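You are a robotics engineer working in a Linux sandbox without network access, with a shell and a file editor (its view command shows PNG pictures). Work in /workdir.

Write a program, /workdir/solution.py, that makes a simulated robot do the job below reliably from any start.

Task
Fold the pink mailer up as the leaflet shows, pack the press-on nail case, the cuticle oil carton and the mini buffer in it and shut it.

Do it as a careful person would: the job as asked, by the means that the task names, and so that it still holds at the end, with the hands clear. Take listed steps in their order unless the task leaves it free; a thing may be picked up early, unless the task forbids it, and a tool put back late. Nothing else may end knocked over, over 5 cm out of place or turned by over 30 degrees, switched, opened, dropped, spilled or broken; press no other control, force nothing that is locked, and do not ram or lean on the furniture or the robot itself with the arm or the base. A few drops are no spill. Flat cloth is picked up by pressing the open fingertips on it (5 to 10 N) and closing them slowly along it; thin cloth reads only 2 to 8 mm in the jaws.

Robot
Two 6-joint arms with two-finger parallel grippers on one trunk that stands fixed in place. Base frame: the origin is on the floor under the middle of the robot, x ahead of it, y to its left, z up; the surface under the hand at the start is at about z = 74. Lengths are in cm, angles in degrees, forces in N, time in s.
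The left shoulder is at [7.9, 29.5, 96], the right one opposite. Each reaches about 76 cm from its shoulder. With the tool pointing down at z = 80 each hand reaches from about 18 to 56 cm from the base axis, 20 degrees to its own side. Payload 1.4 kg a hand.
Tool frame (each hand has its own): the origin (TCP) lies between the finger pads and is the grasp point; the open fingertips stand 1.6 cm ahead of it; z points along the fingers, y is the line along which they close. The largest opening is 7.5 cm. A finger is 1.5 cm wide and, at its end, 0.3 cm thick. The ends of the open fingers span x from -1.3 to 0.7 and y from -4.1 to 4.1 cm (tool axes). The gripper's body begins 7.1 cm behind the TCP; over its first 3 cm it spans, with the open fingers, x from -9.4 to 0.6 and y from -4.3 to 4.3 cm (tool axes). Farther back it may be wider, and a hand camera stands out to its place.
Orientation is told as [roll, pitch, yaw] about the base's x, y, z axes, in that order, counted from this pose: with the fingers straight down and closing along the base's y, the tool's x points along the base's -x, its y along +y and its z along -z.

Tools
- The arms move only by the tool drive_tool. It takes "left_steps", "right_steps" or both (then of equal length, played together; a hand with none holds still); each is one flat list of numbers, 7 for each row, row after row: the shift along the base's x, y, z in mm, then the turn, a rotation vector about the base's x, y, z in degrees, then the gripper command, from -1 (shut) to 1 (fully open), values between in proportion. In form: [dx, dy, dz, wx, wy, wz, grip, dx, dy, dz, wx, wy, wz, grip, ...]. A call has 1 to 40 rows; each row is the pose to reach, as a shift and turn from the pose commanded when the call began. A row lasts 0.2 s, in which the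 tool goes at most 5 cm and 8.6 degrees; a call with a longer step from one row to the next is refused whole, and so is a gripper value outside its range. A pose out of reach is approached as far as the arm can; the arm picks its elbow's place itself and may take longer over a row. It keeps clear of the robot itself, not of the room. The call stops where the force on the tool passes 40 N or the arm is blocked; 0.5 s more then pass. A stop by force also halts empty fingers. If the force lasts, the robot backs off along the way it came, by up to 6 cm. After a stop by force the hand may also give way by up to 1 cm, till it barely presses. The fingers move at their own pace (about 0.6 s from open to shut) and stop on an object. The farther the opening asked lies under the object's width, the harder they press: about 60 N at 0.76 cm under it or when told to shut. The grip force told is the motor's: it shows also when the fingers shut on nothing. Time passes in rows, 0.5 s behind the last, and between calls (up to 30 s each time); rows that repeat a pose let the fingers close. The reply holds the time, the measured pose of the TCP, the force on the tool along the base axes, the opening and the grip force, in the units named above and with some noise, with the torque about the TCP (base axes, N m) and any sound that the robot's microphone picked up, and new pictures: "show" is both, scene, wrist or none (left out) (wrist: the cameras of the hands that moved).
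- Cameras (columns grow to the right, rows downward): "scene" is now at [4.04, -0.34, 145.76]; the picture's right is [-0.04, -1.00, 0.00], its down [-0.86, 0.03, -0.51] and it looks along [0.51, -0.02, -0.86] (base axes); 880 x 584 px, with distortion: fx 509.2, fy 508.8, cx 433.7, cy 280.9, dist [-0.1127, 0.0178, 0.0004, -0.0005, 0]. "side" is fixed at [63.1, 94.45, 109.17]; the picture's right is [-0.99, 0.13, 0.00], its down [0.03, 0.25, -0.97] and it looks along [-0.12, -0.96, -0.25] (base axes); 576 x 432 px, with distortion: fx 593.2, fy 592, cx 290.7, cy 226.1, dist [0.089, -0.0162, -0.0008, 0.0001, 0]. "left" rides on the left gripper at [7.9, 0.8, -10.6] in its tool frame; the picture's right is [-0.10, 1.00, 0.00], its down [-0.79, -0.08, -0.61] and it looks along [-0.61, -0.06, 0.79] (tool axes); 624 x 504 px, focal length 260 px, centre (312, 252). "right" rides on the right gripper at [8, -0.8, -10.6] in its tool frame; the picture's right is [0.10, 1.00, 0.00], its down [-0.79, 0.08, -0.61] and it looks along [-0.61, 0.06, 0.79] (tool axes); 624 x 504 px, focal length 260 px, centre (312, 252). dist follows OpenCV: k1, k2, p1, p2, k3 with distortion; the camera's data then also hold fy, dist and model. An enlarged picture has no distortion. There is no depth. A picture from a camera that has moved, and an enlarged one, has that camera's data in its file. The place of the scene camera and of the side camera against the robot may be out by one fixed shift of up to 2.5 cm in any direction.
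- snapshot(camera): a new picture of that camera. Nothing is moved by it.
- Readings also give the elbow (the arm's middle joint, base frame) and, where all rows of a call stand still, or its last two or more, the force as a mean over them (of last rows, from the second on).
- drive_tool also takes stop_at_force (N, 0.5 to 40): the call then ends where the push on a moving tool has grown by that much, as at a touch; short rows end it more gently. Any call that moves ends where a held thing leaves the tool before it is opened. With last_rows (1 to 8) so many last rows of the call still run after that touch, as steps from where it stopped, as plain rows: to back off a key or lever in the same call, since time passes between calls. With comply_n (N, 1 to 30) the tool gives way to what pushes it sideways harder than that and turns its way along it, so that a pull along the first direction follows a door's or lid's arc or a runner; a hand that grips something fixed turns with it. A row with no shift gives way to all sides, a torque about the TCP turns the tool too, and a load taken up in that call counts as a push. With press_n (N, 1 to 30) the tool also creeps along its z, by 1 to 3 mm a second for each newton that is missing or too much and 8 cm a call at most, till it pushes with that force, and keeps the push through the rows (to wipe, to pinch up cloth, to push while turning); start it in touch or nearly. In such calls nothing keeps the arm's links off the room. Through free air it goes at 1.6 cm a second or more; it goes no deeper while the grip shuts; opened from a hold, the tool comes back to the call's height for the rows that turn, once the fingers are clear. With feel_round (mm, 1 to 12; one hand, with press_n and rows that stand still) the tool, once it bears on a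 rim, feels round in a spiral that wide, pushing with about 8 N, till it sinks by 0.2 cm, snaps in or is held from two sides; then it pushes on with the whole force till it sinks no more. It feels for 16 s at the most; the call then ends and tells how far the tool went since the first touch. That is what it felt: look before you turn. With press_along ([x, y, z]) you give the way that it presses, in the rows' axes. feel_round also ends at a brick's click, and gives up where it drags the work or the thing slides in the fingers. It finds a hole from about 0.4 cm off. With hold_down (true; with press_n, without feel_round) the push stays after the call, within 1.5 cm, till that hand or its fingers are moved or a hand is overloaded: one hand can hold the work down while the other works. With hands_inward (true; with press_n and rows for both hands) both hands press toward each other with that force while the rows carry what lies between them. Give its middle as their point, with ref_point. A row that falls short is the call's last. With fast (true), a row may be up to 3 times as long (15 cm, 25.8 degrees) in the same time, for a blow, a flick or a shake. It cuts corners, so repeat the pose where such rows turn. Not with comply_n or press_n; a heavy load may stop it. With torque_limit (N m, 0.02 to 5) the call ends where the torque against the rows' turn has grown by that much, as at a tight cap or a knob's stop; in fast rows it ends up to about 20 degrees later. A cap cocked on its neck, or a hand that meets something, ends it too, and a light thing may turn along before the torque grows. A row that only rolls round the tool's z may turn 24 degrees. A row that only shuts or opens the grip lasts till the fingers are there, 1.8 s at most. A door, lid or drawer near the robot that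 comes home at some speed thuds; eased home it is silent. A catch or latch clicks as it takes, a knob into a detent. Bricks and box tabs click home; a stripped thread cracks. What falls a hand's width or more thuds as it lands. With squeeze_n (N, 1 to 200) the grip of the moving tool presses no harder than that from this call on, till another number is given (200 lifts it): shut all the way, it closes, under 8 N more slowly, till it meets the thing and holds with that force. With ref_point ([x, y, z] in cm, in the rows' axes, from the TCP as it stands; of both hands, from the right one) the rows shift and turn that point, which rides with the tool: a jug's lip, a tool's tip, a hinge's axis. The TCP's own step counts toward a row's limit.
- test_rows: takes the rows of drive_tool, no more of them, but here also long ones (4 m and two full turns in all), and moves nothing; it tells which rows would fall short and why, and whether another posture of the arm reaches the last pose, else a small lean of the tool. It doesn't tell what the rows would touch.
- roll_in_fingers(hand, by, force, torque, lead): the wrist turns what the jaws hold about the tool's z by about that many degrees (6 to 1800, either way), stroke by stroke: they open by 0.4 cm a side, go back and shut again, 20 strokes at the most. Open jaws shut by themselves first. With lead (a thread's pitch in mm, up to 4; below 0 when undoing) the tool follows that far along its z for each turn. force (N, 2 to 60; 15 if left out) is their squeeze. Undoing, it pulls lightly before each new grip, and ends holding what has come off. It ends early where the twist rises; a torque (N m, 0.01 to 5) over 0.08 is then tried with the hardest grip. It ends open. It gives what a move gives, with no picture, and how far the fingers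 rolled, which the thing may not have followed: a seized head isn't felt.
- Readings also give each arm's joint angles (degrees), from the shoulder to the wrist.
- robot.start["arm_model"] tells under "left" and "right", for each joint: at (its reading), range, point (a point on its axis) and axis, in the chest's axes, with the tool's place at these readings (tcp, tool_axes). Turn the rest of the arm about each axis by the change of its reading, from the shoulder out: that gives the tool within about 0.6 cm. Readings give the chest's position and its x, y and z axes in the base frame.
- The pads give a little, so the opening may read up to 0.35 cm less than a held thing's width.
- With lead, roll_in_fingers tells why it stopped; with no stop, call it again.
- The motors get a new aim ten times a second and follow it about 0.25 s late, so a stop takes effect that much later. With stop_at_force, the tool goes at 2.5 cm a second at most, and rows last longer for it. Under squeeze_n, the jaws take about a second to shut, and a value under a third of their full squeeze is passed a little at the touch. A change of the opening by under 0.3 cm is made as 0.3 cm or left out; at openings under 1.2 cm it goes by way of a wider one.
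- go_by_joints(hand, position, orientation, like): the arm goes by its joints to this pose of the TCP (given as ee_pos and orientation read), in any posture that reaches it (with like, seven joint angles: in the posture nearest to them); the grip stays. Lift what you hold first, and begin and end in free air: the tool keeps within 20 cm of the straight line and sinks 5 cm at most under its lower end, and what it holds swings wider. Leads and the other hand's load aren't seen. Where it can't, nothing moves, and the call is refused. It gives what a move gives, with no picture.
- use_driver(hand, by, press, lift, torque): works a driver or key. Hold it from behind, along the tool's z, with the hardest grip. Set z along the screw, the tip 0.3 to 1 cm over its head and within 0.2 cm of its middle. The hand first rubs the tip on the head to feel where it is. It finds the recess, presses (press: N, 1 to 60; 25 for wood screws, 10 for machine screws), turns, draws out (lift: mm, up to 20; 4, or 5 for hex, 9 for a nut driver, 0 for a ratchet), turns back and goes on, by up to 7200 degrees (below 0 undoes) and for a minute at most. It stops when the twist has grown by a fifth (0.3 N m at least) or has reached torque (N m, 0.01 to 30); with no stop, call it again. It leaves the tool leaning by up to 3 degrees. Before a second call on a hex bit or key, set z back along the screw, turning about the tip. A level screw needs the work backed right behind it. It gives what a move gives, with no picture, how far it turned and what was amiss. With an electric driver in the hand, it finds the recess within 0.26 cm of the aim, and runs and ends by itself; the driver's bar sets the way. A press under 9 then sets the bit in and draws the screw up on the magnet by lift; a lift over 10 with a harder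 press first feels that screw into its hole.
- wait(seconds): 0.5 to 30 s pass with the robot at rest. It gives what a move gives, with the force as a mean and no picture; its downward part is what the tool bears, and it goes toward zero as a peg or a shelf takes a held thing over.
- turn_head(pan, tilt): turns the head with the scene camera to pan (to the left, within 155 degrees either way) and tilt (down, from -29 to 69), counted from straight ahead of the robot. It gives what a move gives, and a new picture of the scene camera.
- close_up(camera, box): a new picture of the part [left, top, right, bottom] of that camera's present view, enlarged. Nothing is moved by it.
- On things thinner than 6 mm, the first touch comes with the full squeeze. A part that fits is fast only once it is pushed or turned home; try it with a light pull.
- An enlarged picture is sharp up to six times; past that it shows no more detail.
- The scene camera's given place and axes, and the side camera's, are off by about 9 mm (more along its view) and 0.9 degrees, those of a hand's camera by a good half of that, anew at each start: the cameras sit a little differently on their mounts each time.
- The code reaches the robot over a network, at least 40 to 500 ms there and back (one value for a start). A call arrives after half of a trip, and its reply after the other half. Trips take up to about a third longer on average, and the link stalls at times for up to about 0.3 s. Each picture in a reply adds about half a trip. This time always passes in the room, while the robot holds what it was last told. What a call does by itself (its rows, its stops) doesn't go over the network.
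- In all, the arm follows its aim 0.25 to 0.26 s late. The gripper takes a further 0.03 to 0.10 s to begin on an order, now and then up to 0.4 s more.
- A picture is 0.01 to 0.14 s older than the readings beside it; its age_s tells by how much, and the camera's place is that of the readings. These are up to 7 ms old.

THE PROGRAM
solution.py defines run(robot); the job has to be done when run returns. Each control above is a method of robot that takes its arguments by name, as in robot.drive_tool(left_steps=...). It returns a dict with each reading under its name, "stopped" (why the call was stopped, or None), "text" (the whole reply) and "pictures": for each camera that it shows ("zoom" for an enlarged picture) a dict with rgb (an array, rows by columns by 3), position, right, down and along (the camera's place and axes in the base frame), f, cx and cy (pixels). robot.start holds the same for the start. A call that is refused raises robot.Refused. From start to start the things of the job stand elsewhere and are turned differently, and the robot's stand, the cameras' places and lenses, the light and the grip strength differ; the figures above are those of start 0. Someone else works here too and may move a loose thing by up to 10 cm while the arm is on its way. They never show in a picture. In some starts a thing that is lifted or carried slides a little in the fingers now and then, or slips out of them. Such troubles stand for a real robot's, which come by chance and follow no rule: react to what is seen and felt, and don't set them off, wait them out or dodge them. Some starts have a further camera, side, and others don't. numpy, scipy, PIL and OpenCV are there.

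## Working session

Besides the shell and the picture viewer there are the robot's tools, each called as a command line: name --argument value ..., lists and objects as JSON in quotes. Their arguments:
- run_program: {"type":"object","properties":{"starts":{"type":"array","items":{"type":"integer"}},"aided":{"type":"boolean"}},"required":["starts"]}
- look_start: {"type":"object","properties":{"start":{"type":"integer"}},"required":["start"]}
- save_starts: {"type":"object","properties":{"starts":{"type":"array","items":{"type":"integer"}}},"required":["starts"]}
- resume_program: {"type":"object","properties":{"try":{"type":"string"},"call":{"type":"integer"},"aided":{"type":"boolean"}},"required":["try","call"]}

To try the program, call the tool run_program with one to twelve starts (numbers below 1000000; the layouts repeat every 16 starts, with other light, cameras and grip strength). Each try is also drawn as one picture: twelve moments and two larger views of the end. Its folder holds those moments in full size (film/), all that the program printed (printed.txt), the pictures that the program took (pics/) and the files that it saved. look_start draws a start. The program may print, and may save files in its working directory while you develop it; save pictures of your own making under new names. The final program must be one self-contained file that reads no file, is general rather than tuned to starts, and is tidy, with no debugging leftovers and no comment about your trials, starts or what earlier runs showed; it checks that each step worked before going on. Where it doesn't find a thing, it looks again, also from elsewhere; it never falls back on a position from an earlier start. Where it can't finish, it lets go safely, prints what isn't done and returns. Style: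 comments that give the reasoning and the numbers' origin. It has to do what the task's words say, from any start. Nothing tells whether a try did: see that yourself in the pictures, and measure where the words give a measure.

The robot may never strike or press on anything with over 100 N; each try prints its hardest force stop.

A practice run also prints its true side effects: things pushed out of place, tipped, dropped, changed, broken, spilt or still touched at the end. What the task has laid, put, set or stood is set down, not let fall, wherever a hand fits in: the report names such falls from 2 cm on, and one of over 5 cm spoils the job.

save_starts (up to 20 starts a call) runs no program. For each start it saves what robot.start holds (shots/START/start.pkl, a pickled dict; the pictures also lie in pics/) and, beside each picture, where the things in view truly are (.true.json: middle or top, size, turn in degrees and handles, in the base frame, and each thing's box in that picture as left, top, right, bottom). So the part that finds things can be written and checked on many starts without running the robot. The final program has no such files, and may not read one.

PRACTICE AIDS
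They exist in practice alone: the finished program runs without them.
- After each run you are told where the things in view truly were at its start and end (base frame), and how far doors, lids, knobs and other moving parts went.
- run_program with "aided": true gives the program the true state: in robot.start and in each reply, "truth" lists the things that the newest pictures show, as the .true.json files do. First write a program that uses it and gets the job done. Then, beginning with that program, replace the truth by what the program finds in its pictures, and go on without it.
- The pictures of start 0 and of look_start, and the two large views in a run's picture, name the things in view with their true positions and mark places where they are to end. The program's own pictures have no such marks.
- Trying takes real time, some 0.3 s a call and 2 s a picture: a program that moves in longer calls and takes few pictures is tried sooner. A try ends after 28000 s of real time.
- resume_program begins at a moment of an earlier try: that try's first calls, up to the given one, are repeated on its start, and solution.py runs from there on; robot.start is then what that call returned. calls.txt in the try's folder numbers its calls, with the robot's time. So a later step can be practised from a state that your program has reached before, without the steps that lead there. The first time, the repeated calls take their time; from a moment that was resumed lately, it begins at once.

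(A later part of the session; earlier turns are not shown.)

```bash
cd /workdir/src; cat h_ways.py
```

```text
# ---------------------------------------------------------------- ways to handle card

SWEEP_JAWS = 3.5
ROCK = 16
SLANTS = (0, -15, 15, -30, 30, -45, 45)
GRIP_OF_TABLE = 0.65  # friction of card on the table, from the force while dragging
# Places on the free edges for a finger, clear of the thumb notch and of the tabs.
EDGE = {'front': [(u, -12.2) for u in (-4, 4)],
        **{'inner' + side: [(s * 22.85, 0)] for side, s in SIGN.items()},
        **{'wing' + side: [(s * 14, 19)] for side, s in SIGN.items()}}


def press_on(spots, force=22, path=(), tray=None):
    """Shut fingertips stand on the mailer's base or in the tray, to hold it or to drag it along a path."""
    def steps(mailer, turn, spot):
        thing = tray or mailer
        R = thing.R @ turn
        p = thing.centre + spot @ thing.R[:, :2].T + (TRAY_FLOOR if tray else CARD) * UP - R[..., 2] * TIP + corner_drop(R)
        yield Step(p + (6 if tray else 4) * UP, R, 0, ZERO, mailer)
        yield Step(p + UP, R, 0, ZERO, mailer)
        yield Step(p, R, 0, -force * UP, mailer)
        for state, heading in zip(path, np.gradient([state.centre for state in path], axis=0) if path else ()):
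            yield Step(p + state.centre - path[0].centre, R, 0, force * (GRIP_OF_TABLE * unit(heading) - UP), mailer if tray else state)
    R, lean = leaning((0, 15, 30, 45) if tray else (0, 11, 22, 32))
    return Way(steps, (R, 0.7 * (lean / 32) ** 2), spots, ('table', TRAY) if tray else ('table',))


def rock_back():
    """Shut fingertips press on the raised lid. The mailer rocks about its back crease, and what lay flat leaves the table."""
    def steps(mailer, turn, spot):
        R, rocked = mailer.R @ turn, mailer.but(base=ROCK)
        offset = corner_drop(R) - R[..., 2] * TIP
        yield Step(mailer.on('lid', spot, CARD / 2) + offset + 3 * UP, R, 0, ZERO, mailer)
        yield Step(mailer.on('lid', spot, CARD / 2) + offset, R, 0, ZERO, mailer)
        yield Step(rocked.on('lid', spot, CARD / 2) + offset, R, 0, ZERO, rocked)
    R, lean = leaning((0, 11, 22, 32))
    return Way(steps, (R, lean / 100), [(0, 19), (0, 16.5)], ('lid',))


def flip_up(name, force):
    """The outer finger's pad slides against a flat edge, bears hard on it, and carries it up by friction."""
    def steps(mailer, turn, spot):
        R, out = mailer.R @ turn, mailer.crease(name)[1]
        offset = corner_drop(R) - fingertip(R, WIDE, out) - CARD / 2 * UP
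        p = mailer.on(name, spot) * (1, 1, 0) + (TABLE + CARD / 2) * UP + offset
        yield Step(p + out + 4 * UP, R, WIDE, ZERO, mailer)
        yield Step(p + out + 0.8 * UP, R, WIDE, ZERO, mailer)
        yield Step(p + out, R, WIDE, -5 * UP, mailer)
        yield Step(p, R, WIDE, -5 * UP - force * out, mailer)
        for angle, share in ((16, 1), (30, 1), (45, 0.8), (60, 0.4)):
            state = mailer.but(**{name: angle})
            yield Step(state.on(name, spot) + offset, R, WIDE, -share * force * out, state)
    # The least lean that keeps the inner finger off the card: the edge slips sooner with more.
    return Way(steps, turns(PANELS[name][2], (6.5,), (0, -12, 12, -24, 24, -34, 34), (0, 180)), EDGE[name], ('table', name))


def bearing(mailer, name, spot, R, depth, jaws):
    """Where the TCP is when the outer finger bears on a panel's outer face, so far in from its free edge.

    While the panel is flatter than the finger, it is the edge that lies on the finger.
    """
    edge, out = mailer.on(name, spot, -CARD / 2), mailer.crease(name)[1]
    along, face = mailer.across(name)
    finger = -R[..., 2]
    return edge - depth * np.where(dot(finger, face)[..., None] > 0, finger, along) - fingertip(R, jaws, out)


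def sweep_over(name, bend, length, rest):
    """The outer finger goes under a raised panel, leaning, and comes upright as it pushes the panel round its level crease.

    Upright, it keeps its height however the load makes the soft wrist lag.
    """
    def steps(mailer, turn, spot):
        rest, (crease, out, up) = mailer.angle[name], mailer.crease(name)
        jaws = SWEEP_JAWS if rest > 5 else WIDE
        mailer = mailer if rest > 5 else mailer.but(**{name: 17})
        width = dot(mailer.on(name, spot) - crease, mailer.across(name)[0])[..., None]

        def turned(angle):
            return rot(np.cross(up, out), np.interp(angle, (35, 80), (27, 0))) @ mailer.R @ turn
        R = turned(rest)
        bite = np.clip((mailer.on(name, spot)[..., 2:] - TABLE - 0.3 - corner_drop(R)[..., 2:]) / -R[..., 2:, 2], 0, 1.8)
        p, down = bearing(mailer, name, spot, R, bite, jaws), 4 * (bite < 1.8)
        yield Step(p + 2 * out + 4 * UP, R, jaws, ZERO, mailer)
        yield Step(p + 2 * out, R, jaws, -down * UP, mailer)
        yield Step(p + 0.1 * UP, R, jaws, -6 * out * (rest > 5), mailer)
        for angle in [a for a in (25, 45, 65, 85, 110, 132, 152) if mailer.angle[name] + 7 < a < bend - 10] + [bend]:
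            state, depth = mailer.but(**{name: angle}), np.interp(angle, (110, 132), (2, 1.4))
            along, face = state.across(name)
            # A flat edge stays on the finger by friction, which takes a push toward the crease.
            push = face * crease_torque(length, angle, rest) / (width - depth * (angle > 80)) - along * np.interp(angle, (35, 80), (6, 0))
            yield Step(bearing(state, name, spot, turned(angle), depth, SWEEP_JAWS), turned(angle), SWEEP_JAWS, push, state)
    # Under a low edge there is no room for a slanting fingertip.
    tilts, twists = ((0, -15, 15), (0, 180)) if rest < 20 else ((0, -18, 18, -32, 32), (0, 180, 20, -20, 160, 200))
    return Way(steps, turns(PANELS[name][2], (6, 15, -3), tilts, twists), EDGE[name], ('table', name))


def roll_over(side):
    """The inner finger carries a side flap up and over; the outer one comes down behind the outer wall and backs it."""
    outer, top, inner = (name + side for name in ('outer', 'top', 'inner'))

    def steps(mailer, turn, spot):
        out, mailer, rest = mailer.crease(outer)[1], mailer.but(back=90), (mailer.angle[outer], mailer.angle[top] + mailer.angle[inner])
        # Angles of the outer wall and of the two creases of its top together, as equally stiff creases share a push.
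        stages = np.clip([(6, 10), (25, 25), (45, 42), (68, 58), (84, 75), (88, 100), (90, 125), (90, 150)], np.minimum(rest, (90, 125)), None)
        for k, (wall, fold) in enumerate(np.unique(stages, axis=0)):
            state, slope = mailer.but(**{outer: wall, top: fold / 2, inner: fold / 2}), wall + fold
            R = rot(np.cross(UP, out), np.interp(slope, (50, 125), (34, 0))) @ mailer.R @ turn
            # It ends off the middle, so that the finger's heel is clear of the walls.
            v = np.interp(slope, (16, 160), (0, 2)) * turn[..., 1, :1]
            edge, (along, face) = state.on(inner, spot + v * (0, 1), -CARD / 2), state.across(inner)
            tip = edge - np.where(dot(R[..., 2], face)[..., None] < 0, -(2.0 if k == 0 else 2.8) * R[..., 2] - 0.6 * out, 1.9 * along - 0.15 * out)
            jaws = 0 if slope < 130 else min(WIDE, dot(state.crease(top)[0] - state.on(inner, (SIGN[side] * 21, 0)), out) + np.interp(fold, (100, 150), (3, 0.6)))
            p = tip - fingertip(R, jaws, -out)
            if k == 0:
                start = p + (2.5 * out if slope < 110 else 1.5 * UP)
                yield Step(start + 4 * UP, R, jaws, ZERO, mailer)
                yield Step(start, R, jaws, ZERO, mailer)
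            yield Step(p, R, jaws, face * crease_torque(11, fold / 2) / 4.2 * (fold < 120), state)
        # The tabs only reach their slots when the fingers squeeze close to them.
        state = mailer.but(**{outer: 90, top: 90, inner: 90})
        yield Step(state.on(outer, (SIGN[side] * 11.3, 0) + v * (0, 1), 0.35) - TIP * R[..., 2], R, 2.6, ZERO, state)
    return Way(steps, turns(PANELS[outer][2], (0,), (0, -15, 15, -28, 28), (0, 180)), EDGE[inner], ('table', outer, top, inner, 'fear' + side, 'bear' + side))


def swing_in(name, bend):
    """Shut fingers reach down beside an upright ear and push it round its crease."""
    (s, _), (_, t) = PANELS[name][2], PANELS[PANELS[name][0]][2]

    def steps(mailer, turn, spot):
        R, rest = mailer.R @ turn, mailer.angle[name]
        for k, angle in enumerate(np.linspace(rest - 18, bend, 3 + int((bend - rest) / 20))):
            state = mailer.but(**{name: angle})
            p, face = state.on(name, spot) - TIP * R[..., 2], state.across(name)[1]
            # The fingers widen upward, so it may be the ear's top edge that meets them first.
            outside, over = state.beside(name, p[..., None, :] + BALLS[:FINGER_BALLS, :3] @ np.swapaxes(R, -1, -2))
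            p = p - face * np.where(outside < 0, over + BALLS[:FINGER_BALLS, 3] + CARD / 2, 0).max(-1)[..., None]
            if k == 0:
                yield Step(p + 5 * UP, R, 0, ZERO, mailer)
            yield Step(p, R, 0, crease_torque(5.65, max(angle, rest), rest) / 3.8 * face, state if k else mailer)
    R, lean = leaning((0, 12, 24, 36, 48))
    heel = atan2(t * R[:, 1, 0], -s * R[:, 0, 0])
    keep = np.abs(heel + 15) < 80
    spots = [(s * 12.8, 19.3)] if 'wing' in name else [(s * 13.5, t * 8.9), (s * 14, t * 9.4)]
    return Way(steps, (R[keep], (lean / 40 + np.abs(heel + 15) / 120)[keep]), spots, (name,))


def pinch(mailer, name, turn, spot):
    """The pose of a hand whose fingertips reach to a spot of a panel; turn is given in the panel's frame."""
    R = mailer.frame(name)[0] @ turn
    return mailer.on(name, spot, 0.35 * name.startswith('outer')) - TIP * R[..., 2], R


def in_plane(out, slants):
    """Tool axes, in a panel's frame, that come over its edge on one side and close on its faces, and their cost."""
    out = vec(*out, 0)
    slant, side = vec(list(product(slants, (1, -1)))).T
    return spin(np.outer(slant, UP)) @ axes(-out + 0 * side[:, None], np.outer(side, np.cross(UP, out))), np.abs(slant) / 100


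def take_wall(name, spots, path=()):
    """An upright wall is pinched from above, to keep it and the mailer in place or to slide them along a path."""
    def steps(mailer, turn, spot):
        p, R = pinch(mailer, name, turn, spot)
        yield Step(p - 6 * R[..., 2], R, 3, ZERO, mailer)
        yield Step(p, R, 3, ZERO, mailer)
        yield Step(p, R, 0, ZERO, mailer)
        for state in path:
            state = mailer.moved(state.centre, state.yaw)
            yield Step(*pinch(state, name, turn, spot), 0, -2 * UP, state)
    layers = [layer + name[-1] for layer in ('top', 'inner', 'fear', 'bear') if name.startswith('outer')]
    return Way(steps, in_plane(PANELS[name][2], SLANTS), spots, (name, *layers))


def take_ear(side):
    """A back ear is pinched and drawn down onto the base, which sets the back wall upright and holds the mailer."""
    name = 'bear' + side

    def steps(mailer, turn, spot):
        p, R = pinch(mailer, name, turn, spot)
        yield Step(p - 5 * R[..., 2], R, 2.6, ZERO, mailer)
        yield Step(p, R, 2.6, ZERO, mailer)
        for k in (0, 0.5, 1):
            state = mailer.but(**{n: (1 - k) * mailer.angle[n] + k * 90 for n in ('back', name)})
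            yield Step(*pinch(state, name, turn, spot), 0, -10 * k * UP, state)
    return Way(steps, in_plane((0, 1), range(-42, 43, 6)), [(SIGN[side] * u, 8.3) for u in (13, 13.6)], (name, 'fear' + side))


def carry(name, out, slants, spots, goals, askew=0):
    """A panel is pinched and taken through goals, each a few angles of the creases that it hangs on."""
    def steps(mailer, turn, spot):
        before, mailer = mailer, mailer.but(**{name: mailer.angle[name] + askew})
        p, R = pinch(mailer, name, turn, spot)
        yield Step(p - 5.5 * R[..., 2], R, 4.5 + abs(askew) / 10, ZERO, before)
        yield Step(p, R, 4.5 + abs(askew) / 10, ZERO, before)
        yield Step(p, R, 0, ZERO, mailer)
        for goal in goals:
            for k in (1 / 3, 1 / 2, 1):
                mailer = mailer.but(**{n: (1 - k) * mailer.angle[n] + k * a for n, a in goal.items()})
                yield Step(*pinch(mailer, name, turn, spot), 0, ZERO, mailer)
    return Way(steps, in_plane(out, slants), spots, (name,))


def hem(name):
    """Open jaws slide over a rim of the lid. One finger lays the flap over, and then they squeeze the fold flat."""
    out = vec(PANELS[name][2])

    def steps(mailer, turn, spot):
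        R, rest = mailer.frame('lid')[0] @ turn, mailer.angle[name]
        for away, over, jaws, flap in ((4.8, 0.5, 5, rest), (2.3, 0.5, 5, rest), (-1, 0.5, 5, 112), (-1.7, 1.2, 3.6, 122), (-3, 1.2, 3.2, 137),
                                       (-3.1, 0.3, 0, 172), (-2.7, 2.7, WIDE, 96), (3.3, 2.7, WIDE, 96)):
            push = -5 * mailer.crease(name)[1] * (away < 0 < jaws < WIDE)
            yield Step(mailer.on('lid', spot + away * out, over) - TIP * R[..., 2], R, jaws, push, mailer.but(**{name: flap}))
    spots = [(u, 23.6) for u in (-3, 0, 3)] if name == 'tuck' else [(8.73 * out[0], 18.5)]
    return Way(steps, in_plane(out, SLANTS), spots, (name, 'lid'))


def press_top(side, force):
    """Shut fingertips stand on a finished side wall."""
    def steps(mailer, turn, spot):
        R = mailer.R @ turn
        p = mailer.on('base', spot, 6.3 + CARD / 2) - R[..., 2] * TIP + corner_drop(R)
        yield Step(p + 3 * UP, R, 0, ZERO, mailer)
        yield Step(p + UP, R, 0, ZERO, mailer)
        yield Step(p, R, 0, -force * UP, mailer)
    return Way(steps, turns((SIGN[side], 0), (0, 15), (0, -15, 15, -30, 30), range(0, 360, 30)), [(SIGN[side] * 9.47, 0)],
               [layer + side for layer in ('outer', 'top', 'inner', 'fear', 'bear', 'wing')])


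def astride(state, turn, lean, jaws, depth, force):
    """Jaws astride the ridge between lid and tuck flap, with the rear fingertip on the lid so far from that ridge."""
    R = rot(-state.u, lean) @ state.R @ turn
    return Step(state.on('lid', (0, 23.6 - depth), -CARD / 2) - fingertip(R, jaws, state.v), R, jaws, force * state.across('lid')[1], state)


def tuck_in():
    """One finger lowers the lid, and the other keeps the tuck flap bent so that it passes inside the front wall."""
    def steps(mailer, turn, spot):
        rest = mailer.angle['lid']
        for k, lid in enumerate(np.linspace(rest, max(rest, 45), 5)):
            lean, tuck = np.interp(lid, (-30, 45), (42, 0)), mailer.angle['tuck'] + 3 * k
            # By the law of sines, both fingertips touch at this depth.
            scale = 4.4 / cos(lid + lean)
            step = astride(mailer.but(lid=lid, tuck=tuck), turn, lean, scale * sin(tuck) + CARD, scale * sin(tuck + lid + lean - 90), min(k, 2))
            if k == 0:
                yield step._replace(p=step.p - 6 * step.R[..., 2])
                yield step._replace(p=step.p - 2 * step.R[..., 2])
            yield step
        # From here on the fingertips stick where they are: the jaws' opening sets the flap, and the tool turns with the lid.
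        on_flap, on_lid = np.reshape(spot, (-1, 2))[0]
        along, across = on_lid + on_flap * cos(122), on_flap * sin(122)
        for lid in (48, 56, 63, 69):
            yield astride(mailer.but(lid=lid, tuck=126), turn, 90 - lid - atan2(across, along), np.hypot(along, across) + CARD, on_lid, 3)
        for lid, lean, force in ((76, -16, 3), (82, -5, 4), (91, 6, 8)):
            yield astride(mailer.but(lid=lid, tuck=178 - lid), turn, lean, on_lid + 0.6, on_lid, force)
    return Way(steps, turns((0, 1), (0,), (0, -15, 15, -28, 28), (0, 180)), [(4.4, 5.2)], ('tuck', 'lid', 'front'))


def z_fold(bend, wing, lid):
    """The right wing, pinched, carries the lid's crease round the back wall's arc while the lid keeps its slope."""
    def steps(mailer, turn, spot):
        p, R = pinch(mailer, 'wingR', turn, spot)
        yield Step(p - 5 * R[..., 2], R, 3.5, ZERO, mailer)
        yield Step(p, R, 3.5, ZERO, mailer)
        rest = mailer.angle['back']
        for back in np.linspace(rest, bend, 8):
            slope = np.interp(back, (rest, rest + 30, bend), (rest + mailer.angle['lid'], lid - 12, lid))
            state = mailer.but(back=back, lid=slope - back, wingR=np.interp(back, (rest, rest + 30), (mailer.angle['wingR'], wing)))
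            # A push along the wall holds the base down and takes torque off the pinch.
            force, (along, face) = (crease_torque(19, back, rest) + crease_torque(17.5, max(back - slope, 0))) / 6.3, state.across('back')
            yield Step(*pinch(state, 'wingR', turn, spot), 0, force * (face - 0.5 * along), state)
    return Way(steps, in_plane((1, 0), SLANTS), [(10.6, 18.5)], ('wingR',), abs(wing - 95) / 60 + abs(lid - 40) / 60)


def pick_and_put(thing, goals=()):
    """Goods are taken by their long sides and set down at one of the goals, each a place and a turn in the mailer."""
    width, wide = thing.size[1], min(WIDE, thing.size[1] + 2.8)

    def steps(mailer, turn, spot):
        def pose(centre, Q, lean, jaws):
            R = Q @ spin(lean[..., None] * vec(1, 0, 0)) @ turn
            return centre + (0.25 + np.abs(R[..., 2:, 1]) * jaws / 2) * UP + corner_drop(R) - TIP * R[..., 2], R
        p, R = pose(thing.centre, thing.R, spot[..., 0], wide)
        yield Step(p + 7 * UP, R, wide, ZERO, mailer)
        yield Step(p + 2.5 * UP, R, wide, ZERO, mailer)
        yield Step(p, R, wide, ZERO, mailer)
        yield Step(*pose(thing.centre, thing.R, spot[..., 0], width), width, ZERO, mailer)
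        if goals:
            p, R = pose(mailer.on('base', spot[..., 2:4], CARD / 2), mailer.R @ spin(spot[..., 4:] * UP), spot[..., 1], width)
            yield Step(p + 7.7 * UP, R, width, ZERO, mailer)
            yield Step(p + 3 * UP, R, width + 0.9, ZERO, mailer)
            yield Step(p, R, width + 0.9, ZERO, mailer)
    # Jaws that lean across the thing still have to meet both its sides: one may be 0.9 cm higher than the other.
    most = atan2(0.9, width)
    spots = vec([(a, b, *goal) for a, b, goal in product((0, -most, most), (0, -8, 8), goals or [()])])
    turned = turns((0, 1), (0,), (0, -15, 15, -30, 30), (0, 180))
    cost = np.tile(np.abs(spots[:, 0]) / most * 0.7 + np.abs(spots[:, 1]) / 50, len(turned[0]))
    return Way(steps, turned, spots, ('table', TRAY, thing.name), cost)


HANDLES = {'wingR': [(10.6, 18.5)], 'wingL': [(-10.6, 18.5)], 'front': [(u, -8.6) for u in (-6.5, -4, 4, 6.5)]}
ON_LID = {side: press_on(list(product(s * vec(-5, -1, 3), (10, 15, 19)))) for side, s in SIGN.items()}
BY_BACK = press_on(list(product((0, 2, 4, 6), (-2,))))
BY_FRONT = press_on(list(product((-3, 0, 3), (0, 2.5))), 17)
AT_SIDE = {side: take_wall('outer' + side, [(s * 12.6, v) for v in (-2, 0, 2)]) for side, s in SIGN.items()}
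AT_FRONT = take_wall('front', HANDLES['front'])
AT_EAR = {side: take_ear(side) for side in SIGN}
Z_FOLDS = [z_fold(140, wing, lid) for wing in (95, 80) for lid in (35, 50)]
BEND_TUCK = carry('tuck', (0, 1), SLANTS, [(u, 25.6) for u in (-4, 0, 4)], [{'lid': -85, 'tuck': 140}, {'lid': -55, 'tuck': 78}], 25)


# ---------------------------------------------------------------- where to work

def apart(mailer, pose):
    """How far the mailer is from a pose; 4 degrees count as a centimetre."""
    return norm(np.r_[mailer.centre[:2] - pose[:2], wrap(mailer.yaw - pose[2]) / 4])


def handles(mailer):
    """The panels by which the mailer can be slid and turned."""
    return ['front'] if mailer.angle['front'] > 55 else [name for name in ('wingR', 'wingL') if mailer.angle[name] > 55]


def best_stand(space, mailer, home, works):
    """A score and a pose near home with room for all works; each is the angles that it starts from, its ways and its holds."""
    def score(state, bonus, floor):
        bonus, room = bonus - 0.035 * apart(state, home), enough
        for k, (angles, ways, holds) in enumerate(works):
            if room + bonus > floor:
                plan = choose(space, state.but(**angles), ways, holds)
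                room = min(room, plan.room if plan else -2)
                if room + bonus <= floor:
                    works.insert(0, works.pop(k))
        return room + bonus - 2 * (room < 0.2)
    works, enough = list(works), 0.9
    best = score(mailer, 0.4, -np.inf), mailer
    yaws = home[2] + np.arange(-40, 41, 10) if handles(mailer) else [mailer.yaw]
    states = [mailer.moved(vec(home[:2]) + shift, yaw) for shift in product(range(-12, 13, 3), repeat=2) for yaw in yaws]
    free = (state for state in sorted(states, key=lambda state: apart(state, home)) if space.standing_room(state) > 1)
    for state in islice(free, 80):
        best = max(best, (score(state, 0, best[0]), state), key=lambda pair: pair[0])
    return best


def plan_slide(space, mailer, goal):
    """The grip that slides the mailer toward a goal, or as far as one grip reaches, on a curve that touches nothing."""
    def curve(x, y, hurry):
        k = np.linspace(0, 1, 9)
        bulge, turn = 4 * k * (1 - k), wrap(goal.yaw - mailer.yaw)
        return list(map(mailer.moved, mailer.centre + np.outer(k, goal.centre - mailer.centre) + np.outer(bulge, (x, y, 0)), mailer.yaw + (k + hurry * bulge) * turn))

    def merit(shape):
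        return sum(min(space.standing_room(state), 1.5) for state in curve(*shape)[1:-1]) - norm(shape) / 10
    path = curve(*max(product((0, -3, 3, -7, 7), (0, -3, 3, -7, 7), (0, -.25, .25)), key=merit))
    for n in (9, 7, 5, 3):
        ways = [take_wall(name, HANDLES[name], path[:n]) for name in handles(mailer)]
        plan = choose(space, mailer, ways or [press_on(list(product((-5, 0, 5), (-3, 3, 9))), 12, path[:n])], [])
        if plan and plan.room > 0.4:
            return plan
    raise Failed('no hand can slide the mailer to where there is room')
```

```bash
cd /workdir/src; cat i_bench.py j_fold.py
```

```text
# ---------------------------------------------------------------- keeping track

GAZES = ((-3, 60), (-25, 62), (22, 58), (-3, 45))  # pan and tilt; the first shows all that the hands can reach


class Eyes:
    """The head's camera tells where things are. A hand's camera tells where that hand is among them."""

    def __init__(self, robot):
        self.rig, self.space = Rig(robot), Space()
        self.hands = self.rig.hands
        self.mailer = self.wood = self.gaze = self.head = None
        self.head_turn, self.head_shift = np.eye(3), np.zeros(3)

    def balls(self, name, pad=0.0):
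        hand = self.hands[name]
        X, r, _ = body(name, *hand.pose, hand.opening)
        return X, r + pad

    def head_view(self, around=None, gaze=None):
        """The whole scene in a direction, or a close-up around some points."""
        if around is None:
            picture = self.rig.picture('scene') if gaze == self.gaze else self.rig.call('turn_head', pan=gaze[0], tilt=gaze[1])['pictures']['scene']
        else:
            px, size = project(self.head, around), self.head['rgb'].shape[1::-1]
            box = *np.clip(px.min(0) - 30, 0, np.subtract(size, 60)), *np.clip(px.max(0) + 30, 60, size)
            picture = self.rig.call('close_up', camera='scene', box=[int(a) for a in box])['pictures']['zoom']
        view = View(picture, None, [ball for name in HANDS for ball in zip(*self.balls(name, 1.0))])
        view.turn, view.shift = self.head_turn, self.head_shift
        plate = [(CHEST[1][0] + 1.5, y, CHEST[1][2]) for y in range(-45, 46, 5)] + [(0, y, CHEST[1][2]) for y in (45, -45)]
        cv2.fillPoly(view.blind, [np.int32(project(view.camera, vec(plate)))], 1)
        if around is None:
            self.gaze, self.head = gaze, view.camera
        return view

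    def hand_view(self, name):
        hand, picture = self.hands[name], self.rig.picture(name)
        p, R = hand.raw
        if hand.opening > 6 and len(hand.mounts) < 7:
            hand.mounts += [d for d in [mount_error(picture, p, R, hand.opening)] if d is not None]
        place = picture['position'] + R @ np.median(hand.mounts or [np.zeros(3)], 0)
        picture = {**picture, 'position': hand.pose[0] + hand.turn @ (place - p),
                   **{k: hand.turn @ picture[k] for k in ('right', 'down', 'along')}}
        own = list(zip(*self.balls(name, 0.45)))[:len(BALLS) - 4]
        own += [(hand.pose[0] + hand.pose[1] @ point + UP, 1.8) for point in self.space.loads.get(name, ())]
        return View(picture, hand.pose[0], own + list(zip(*self.balls(OTHER[name], 1.3))))

    def search(self, thing, view=None):
        """Find a thing near its last place or anywhere, turning the head if need be. Gives it and the view."""
        for gaze in GAZES:
            view = view or self.head_view(gaze=gaze)
            self.wood = self.wood or wood_colour(view)
            for radius, turn in ((13, 36), (42, 180)):
                found, score = find(view, self.wood, thing, radius, turn)
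                if score > (0.3 if thing.name == CASE else 0.45) + 0.2 * (turn < 180):
                    return found, view
            view = None
        raise Failed(f'the {thing.name} is not to be seen')

    def take_stock(self, **creases):
        """Find mailer, tray and table afresh. The head's camera is put where, on average, it agrees with the hands."""
        fixes = np.vstack([hand.fixes for hand in self.hands.values()])
        offset = fixes.sum(0) / max(len(fixes), 1) * (1, 1, 0, 0, 0, 0)
        self.head_shift = self.head_shift - offset[:3]
        for hand in self.hands.values():
            hand.fixes, hand.shift = hand.fixes - offset, hand.shift - offset[:3]
        mailer, view = self.search(self.mailer or Mailer((45, -5), 0))
        if self.mailer is None:
            # The flat blank's size and shape tell the camera's height and tilt.
            mailer = fit(view, mailer, turn=0.6, shift=1.5, place=9, yaw=9)[0]
            self.head_turn, self.head_shift = view.turn, view.shift
        else:
            close = self.head_view(mailer.rims())
            bent = {**{name: 3 for name, angle in mailer.angle.items() if angle and not name.startswith('top')}, **creases}
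            mailer = fit(close, mailer, place=1, yaw=3, **bent)[0]
            for name, spread in creases.items():
                mailer = scan([close], mailer, name, spread)
            mailer = fit(close, mailer, place=0.3, yaw=1, reach=1, **dict.fromkeys(bent, 3))[0]
        self.mailer, tray = mailer.settled(), self.search(self.space.things.get(TRAY) or Thing(TRAY, vec(55, 5, TABLE), 0), view)[0]
        self.space.things, self.space.table = {TRAY: tray}, Table(view, self.wood, mailer, tray)

    def register(self, name, view, **creases):
        """Fit a hand's view to the mailer. If that takes more than a hand is ever off, the mailer has been moved."""
        known = sum(len(hand.fixes) for hand in self.hands.values()) > 0
        mailer, found = fit(view, self.mailer, turn=2.5, shift=0.7, **creases) if known else (None, 0)
        if found < 0.7:
            view.turn, view.shift = np.eye(3), np.zeros(3)
            seen = find(view, wood_colour(view), self.mailer, 6, 12)[0]
            view.turn = rot(UP, self.mailer.yaw - seen.yaw)
            view.shift = self.mailer.centre - view.pivot - view.turn @ (seen.centre - view.pivot)
            mailer, found = fit(view, self.mailer, turn=2.5, shift=0.7, **creases)
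        if found < 0.5 or norm(self.hands[name].shift + view.shift) > (3.5 if len(self.hands[name].fixes) > 4 else 5.5):
            raise Failed(f'the {name} hand does not see the mailer where it was')
        return mailer

    def look(self, name, **creases):
        """Put a hand's pose right by what its camera shows of the mailer, and the creases that it is to work on."""
        view = self.hand_view(name)
        self.mailer = self.register(name, view, **creases).settled()
        self.hands[name].put_right(view.shift, view.turn)

    def measure(self, name, **creases):
        """See with two cameras what has become of the creases that a hand has worked on."""
        head, view = self.head_view(self.mailer.rims()), self.hand_view(name)
        mailer, found = fit(head, self.mailer, place=0.7, yaw=2.5, **creases)
        if found > 0.6:
            self.mailer = self.mailer.moved(mailer.centre, mailer.yaw)
        mailer = self.register(name, view, **creases)
        for crease, spread in creases.items():
            mailer = scan([head, view], mailer, crease, spread)
        self.mailer = fit(view, mailer, turn=1, shift=0.3, reach=1, **dict.fromkeys(creases, 3))[0].settled()
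        self.hands[name].put_right(view.shift, view.turn)


class Bench(Eyes):
    """Both hands at the mailer: getting about, holding it, and sliding it to where they can work on it."""

    held = None

    def travel(self, name, p, R, jaws=None):
        """Go to a pose through free air. With no jaws given, the grip stays as it is."""
        hand = self.hands[name]
        if norm(p - hand.aim[0]) > 15 or norm(rotvec(R @ hand.aim[1].T)) > 45:
            hand.expect(R)
        self.space.skew[name], slim = hand.turn, None if jaws is None else min(jaws, hand.jaws)
        for _ in range(2):
            poses, room = self.space.route(name, hand.aim, (p, R), hand.opening if slim is None else slim, self.mailer, self.balls(OTHER[name]))
            if room > -0.3:
                self.rig.move(name, [Step(*pose, slim) for pose in poses] + [Step(jaws=jaws)], stride=3.5)
                # Rows count from the last command, so an error in what that was would last.
                if norm(hand.pose[0] - p) > 0.6:
                    hand.joints = ik(name, *hand.raw)[0]
                return
            if not self.held or self.held.hand == name:
                self.park(OTHER[name])
        raise Failed(f'the {name} hand found no free way')

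    def park(self, name):
        hand = self.hands[name]
        if norm(hand.aim[0] - PARKED[name][0]) > 6:
            if self.mailer:
                poses, _ = self.space.route(name, hand.aim, PARKED[name], hand.jaws, self.mailer, self.balls(OTHER[name]))
            else:
                poses = zip(*fk(name, np.linspace(hand.joints, ik(name, *PARKED[name])[0], 12)))
            self.rig.move(name, [Step(*pose) for pose in poses] + [Step(jaws=WIDE)], stride=3.5, squeeze_n=200)

    def survey(self, **creases):
        self.let_go()
        for name in sorted(HANDS, key=lambda name: -self.hands[name].pose[0][2]):
            self.park(name)
        self.take_stock(**creases)

    def approach(self, plan):
        """Bring a hand to the first step of a plan. Its jaws stay open until its camera's mount is known."""
        step = plan.steps(self.mailer)[0]
        self.travel(plan.hand, step.p, step.R, WIDE if len(self.hands[plan.hand].mounts) < 3 else step.jaws)

    def touch_down(self, name, over, pressing):
        """Meet a surface at 2 cm a second, for a faster touch is a blow, and then press."""
        self.rig.move(name, [over])
        self.rig.move(name, [pressing._replace(push=-6 * UP)], stride=0.4)
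        self.rig.move(name, [pressing], stride=0.8)

    def feel(self, name, level, most):
        """A fingertip that presses on something tells its own height better than the camera does."""
        hand = self.hands[name]
        p, R = hand.pose
        error = level - (p + fingertip(R, hand.opening, -UP) - corner_drop(R))[2]
        hand.shift = hand.shift + np.clip(error, -most, most) * UP
        return error

    def grip(self, plan, name):
        """Close on a panel. Gives the rest of the plan's steps for the spot and the turn at which the jaws did close."""
        rig, hand, steps = self.rig, self.hands[plan.hand], plan.steps(self.mailer)
        rig.move(hand.name, steps[:2], stride=1.5)
        rig.settle(hand.name, steps[1])
        rig.go(hand.name, jaws=0)
        (p, R), (Q, t) = hand.pose, steps[2].mailer.frame(name)
        if norm(p - steps[1].p) > 2:
            raise Failed('the jaws did not get over the card')
        return list(plan.way.steps(self.mailer, Q.T @ R, ((p + TIP * R[:, 2] - t) @ Q)[:2]))[2:]

    def hold(self, plan):
        self.approach(plan)
        if plan.way.touching[0] == 'table':
            self.look(plan.hand)
            steps = plan.steps(self.mailer)
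            self.touch_down(plan.hand, *steps[1:3])
            self.rig.move(plan.hand, steps[3:], stride=1.5)
        else:
            self.look(plan.hand, **{plan.way.touching[0]: 4})
            steps = self.grip(plan, plan.way.touching[0])
            self.rig.move(plan.hand, steps[1:], stride=1.0)
        self.held, self.mailer = plan, steps[-1].mailer

    def let_go(self):
        if self.held:
            name, pinched, self.held = self.held.hand, self.held.way.touching[0] != 'table', None
            p, R = self.hands[name].pose
            if pinched:
                self.rig.move(name, [Step(p, R), Step(jaws=3)], rest=3)
                self.rig.go(name, p - 6 * R[:, 2])
            else:
                self.rig.move(name, [Step(p + 0.5 * UP, R), Step(p + 4 * UP)])

    def back_off(self):
        """Whatever the hands were about: ease the push, open the jaws, and draw the fingers out along their length."""
        holder, self.held, self.space.loads = self.held and self.held.hand, None, {}
        for name in sorted(HANDS, key=lambda name: name == holder):
            hand = self.hands[name]
            p, R = hand.pose
            if self.mailer and self.space.gap(p + TIP * R[:, 2], self.mailer) < 4.5:
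                pinching = any(self.mailer.gap(panel, p + 0.5 * R[:, 2]) < 0.8 for panel in PANELS)
                self.rig.move(name, [Step(p, R), Step(jaws=max(hand.opening + 1, 3.5 * pinching))], rest=3)
                self.rig.go(name, p - 6 * R[:, 2], stride=1.2)

    def plan(self, ways, holds):
        plan = choose(self.space, self.mailer, ways, holds, self.held)
        if not plan or plan.room < 0:
            raise Failed('the hands have no room')
        return plan

    def prepare(self, ways, holds):
        """Choose how to do a piece of work, hold the mailer for it, and bring the working hand over its start."""
        plan = self.plan(ways, holds)
        old, new = self.held, plan.hold
        if not (old and new and (old.way, old.i, old.hand) == (new.way, new.i, new.hand)):
            self.let_go()
            self.park(plan.hand if new else OTHER[plan.hand])
            if new:
                self.hold(new)
        self.approach(plan)
        return plan

    def stand(self, home, works):
        """Slide the mailer to a place near home where the hands have room for these works, unless it is at one."""
        for _ in range(4):
            goal = best_stand(self.space, self.mailer, home, works)[1]
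            if goal is self.mailer:
                return
            plan = plan_slide(self.space, self.mailer, goal)
            self.let_go()
            self.park(OTHER[plan.hand])
            self.hold(plan)
            self.survey()


# ---------------------------------------------------------------- folding

class Folder(Bench):
    """Bending the creases. Each method ends by measuring what it has bent."""

    def bent(self, state, *names):
        """Expect the creases to spring back from the angles that they have in a state."""
        rests = {name: np.sign(state.angle[name]) * springs_back_to(abs(state.angle[name])) for name in names}
        self.mailer = self.mailer.but(**{name: max(rest, self.mailer.angle[name], key=abs) for name, rest in rests.items()})

    def flip(self, name, holds, force):
        plan = self.prepare([flip_up(name, force)], holds)
        rig, hand, out = self.rig, plan.hand, self.mailer.crease(name)[1]
        self.look(hand)
        rig.move(hand, plan.steps(self.mailer)[1:2])
        self.look(hand)
        steps = plan.steps(self.mailer)
        rig.settle(hand, steps[1], tries=1)
        rig.go(OTHER[hand], push=-20 * UP + 0.5 * force * out)
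        rig.move(hand, steps[2:], stride=0.35)
        rig.move(hand, [Step(steps[-1].p + 4 * out), Step(steps[0].p + out + 2 * UP)])
        rig.go(OTHER[hand], push=-20 * UP)
        self.bent(steps[-2].mailer, name)
        self.measure(hand, **{name: 10})

    def beside_edge(self, plan):
        """Stand a finger on the table, or at the height of a raised edge, just outside that edge."""
        steps = plan.steps(self.mailer)
        self.rig.move(plan.hand, [steps[0], Step(steps[1].p + 0.8 * UP)])
        self.rig.move(plan.hand, steps[1:2], stride=0.35)
        if steps[1].push.any():
            self.feel(plan.hand, TABLE, 0.6)
            self.rig.move(plan.hand, [Step(steps[1].p + 0.1 * UP)])
        return steps

    def get_under(self, way, holds):
        """One hand rocks the mailer back, the other puts a finger under a flat panel, and the first holds the base."""
        rig, plan = self.rig, self.plan([way], holds)
        hand, other, start = plan.hand, plan.hold.hand, plan.steps(self.mailer)[2]
        rock = alone(self.space, self.mailer, rock_back(), other, body(hand, start.p, start.R, WIDE)[:2], plan.hold.steps(self.mailer)[0].R)
        self.let_go()
        self.park(hand)
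        self.approach(rock)
        self.look(other, back=5, lid=8)
        self.approach(plan)
        self.look(hand)
        steps, rocking = self.beside_edge(plan), rock.steps(self.mailer)
        rig.move(other, rocking[:1])
        rig.move(other, rocking[1:], stride=0.5)
        rig.settle(other, rocking[-1])
        rig.move(hand, steps[2:3], stride=0.7)
        rig.settle(hand, steps[2])
        rig.move(other, rocking[1::-1], stride=0.7)
        self.hold(plan.hold)
        return plan, steps

    def sweep(self, way, name, holds):
        if self.mailer.angle[name] > 5:
            plan = self.prepare([way], holds)
            self.look(plan.hand, **{name: 5})
            steps = self.beside_edge(plan)
        else:
            plan, steps = self.get_under(way, holds)
        rig, hand = self.rig, plan.hand
        rig.go(OTHER[hand], push=-17 * UP + 4 * self.mailer.crease(name)[1])
        rig.move(hand, steps[2:3], stride=0.35, rest=2)
        reached = rig.follow(hand, steps[2:])
        self.bent(reached, name)
        # Back the way it came, until the panel has stopped following.
        back = [Step(step.p, step.R) for step in steps[-2:1:-1] if self.mailer.angle[name] - 30 < step.mailer.angle[name] <= reached.angle[name]]
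        rig.move(hand, back)
        rig.go(hand, self.hands[hand].aim[0] + 3 * self.mailer.across(name)[0] + 2 * UP)
        rig.go(OTHER[hand], push=-17 * UP)
        self.measure(hand, **{name: 26})

    def back_wall(self):
        plan = self.prepare(Z_FOLDS, [BY_BACK])
        rig, hand = self.rig, plan.hand
        self.look(hand, wingR=6)
        steps = self.grip(plan, 'wingR')
        rig.go(OTHER[hand], push=-21 * UP + 5 * self.mailer.v)
        for step in steps[1:-1]:
            rig.move(hand, [step], stride=0.8)
            self.bent(step.mailer, 'back', 'lid')
        self.bent(rig.follow(hand, steps[-2:]), 'back', 'lid')
        (Q, t), (held, at) = self.mailer.frame('wingR'), steps[-1].mailer.frame('wingR')
        p, R = t + Q @ held.T @ (steps[-1].p - at), Q @ held.T @ steps[-1].R
        rig.move(hand, [steps[-2]._replace(push=ZERO), Step(p, R)], stride=1.5)
        rig.go(hand, jaws=3.5)
        rig.go(hand, p - 6 * R[:, 2])
        rig.go(OTHER[hand], push=-17 * UP)

    def swing(self, name, bend):
        plan = self.prepare([swing_in(name, bend)], [AT_FRONT])
        rig, hand, wall = self.rig, plan.hand, PANELS[name][0]
        self.look(hand, **{name: 6, wall: 4})
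        steps = plan.steps(self.mailer)
        rig.move(hand, steps[:2], stride=1.5)
        reached = rig.follow(hand, steps[1:], pace=1.8, most=2)
        self.bent(reached, name)
        back = [Step(step.p) for step in steps[-2:1:-1] if self.mailer.angle[name] - 30 < step.mailer.angle[name] <= reached.angle[name]]
        rig.move(hand, back, stride=1.5)
        rig.go(hand, self.hands[hand].aim[0] + 5 * UP, stride=1.5)
        self.measure(hand, **{name: 24})

    def tilt_for(self, plan, side):
        """The holding hand tilts the mailer by 8 degrees, so that the other can put its finger under the side flap."""
        rig, step = self.rig, plan.steps(self.mailer)[2]
        (p, R), Q, pivot = self.hands[plan.hold.hand].aim, rot(-SIGN[side] * self.mailer.v, 8), self.mailer.at(-SIGN[side] * 9.82, 0)
        rig.go(plan.hold.hand, pivot + Q @ (p - pivot), Q @ R, push=-5 * UP, stride=1)
        rig.move(plan.hand, [step], stride=0.7)
        rig.settle(plan.hand, step)
        rig.go(plan.hold.hand, p, R, push=-10 * UP, stride=0.7)

    def side_wall(self, side, holds):
        plan = self.prepare([roll_over(side)], holds)
        rig, hand, creases = self.rig, plan.hand, [name + side for name in ('outer', 'top', 'inner')]
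        self.look(hand)
        steps = plan.steps(self.mailer)
        rig.move(hand, steps[:2], stride=1.2)
        if self.mailer.angle[creases[0]] < 10:
            self.tilt_for(plan, side)
        half = max(len(steps) - 5, 2)
        if half > 2:
            self.bent(rig.follow(hand, steps[2:half + 1], pace=2), *creases)
        self.bent(rig.follow(hand, steps[half:-1], pace=2, most=3), *creases)
        rig.move(hand, steps[-1:], stride=0.4)
        rig.settle(hand, steps[-1])
        rig.go(hand, jaws=0, rest=3)
        if self.hands[hand].opening > 2 * CARD:
            self.mailer = self.mailer.but(**dict.fromkeys(creases + ['front', 'back', 'fear' + side, 'bear' + side], 90))
        # Under the full squeeze the inner wall can't slide down into its slots.
        rig.go(hand, squeeze_n=10, rest=2)
        rig.go(hand, push=-14 * UP, stride=1)
        rig.move(hand, steps[-1:], squeeze_n=200, rest=2)
        rig.go(hand, steps[-1].p - 7 * steps[-1].R[:, 2])

    def press_tabs(self, side, force):
        plan = self.prepare([press_top(side, force)], [])
        self.look(plan.hand)
        steps = plan.steps(self.mailer)
        self.rig.move(plan.hand, steps[1:2])
        self.rig.settle(plan.hand, steps[1], within=0.12)
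        self.touch_down(plan.hand, Step(), steps[2]._replace(p=self.hands[plan.hand].aim[0] - UP))
        self.rig.move(plan.hand, steps[1::-1])

    def bend_tuck(self):
        plan = self.prepare([BEND_TUCK], [AT_FRONT])
        rig, hand = self.rig, plan.hand
        self.look(hand, lid=8, tuck=8)
        steps = self.grip(plan, 'tuck')
        self.mailer = self.mailer.but(tuck=max(55, self.mailer.angle['tuck']))
        for step in steps[1:]:
            rig.move(hand, [step], stride=1.2)
        rig.go(hand, jaws=4.5, rest=2)
        rig.go(hand, steps[-1].p - 6 * steps[-1].R[:, 2])
        self.measure(hand, lid=8, tuck=15)

    def hem(self, name):
        plan = self.prepare([hem(name)], [AT_FRONT])
        rig, hand = self.rig, plan.hand
        self.look(hand, **{'lid': 6, name: 6})
        steps = plan.steps(self.mailer)
        rig.move(hand, steps[:2])
        rig.settle(hand, steps[1])
        rig.follow(hand, steps[1:-3], pace=1.5, most=3)
        rig.go(hand, jaws=0, rest=3)
        self.bent(steps[-3].mailer, name)
        # The flap springs up between the fingers and would wedge in jaws that are not wide open.
        rig.move(hand, steps[-2:-1], stride=0.8, rest=2)
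        rig.move(hand, steps[-1:])
        self.measure(hand, **{'lid': 8, name: 12})

    def shut(self):
        plan = self.prepare([tuck_in()], [])
        rig, hand = self.rig, self.hands[plan.hand]
        self.look(hand.name, lid=8, tuck=8)
        steps = plan.steps(self.mailer)
        rig.move(hand.name, steps[:2], stride=1)
        rig.settle(hand.name, steps[1])
        rig.move(hand.name, steps[2:7], stride=0.8)
        rest, self.mailer = self.mailer, steps[6].mailer
        self.look(hand.name, lid=8, tuck=10)
        tuck, slope = self.mailer.angle['tuck'], np.degrees(np.arccos(abs(hand.pose[1][:, 1] @ self.mailer.across('lid')[0])))
        spot = (hand.opening - CARD) * sin(vec(slope, tuck - slope)) / sin(tuck)
        self.mailer = rest.but(lid=42)
        for step in list(plan.way.steps(self.mailer, plan.way.turn[plan.i], spot))[7:]:
            rig.move(hand.name, [step], stride=0.8)
        # The flap only catches behind the front wall under a firm push.
        for force in (15, 26):
            rig.go(hand.name, push=-force * UP, stride=0.8)
        p, R = hand.pose
        rig.move(hand.name, [Step(p, R), Step(p + 11 * UP)], stride=0.7)
```

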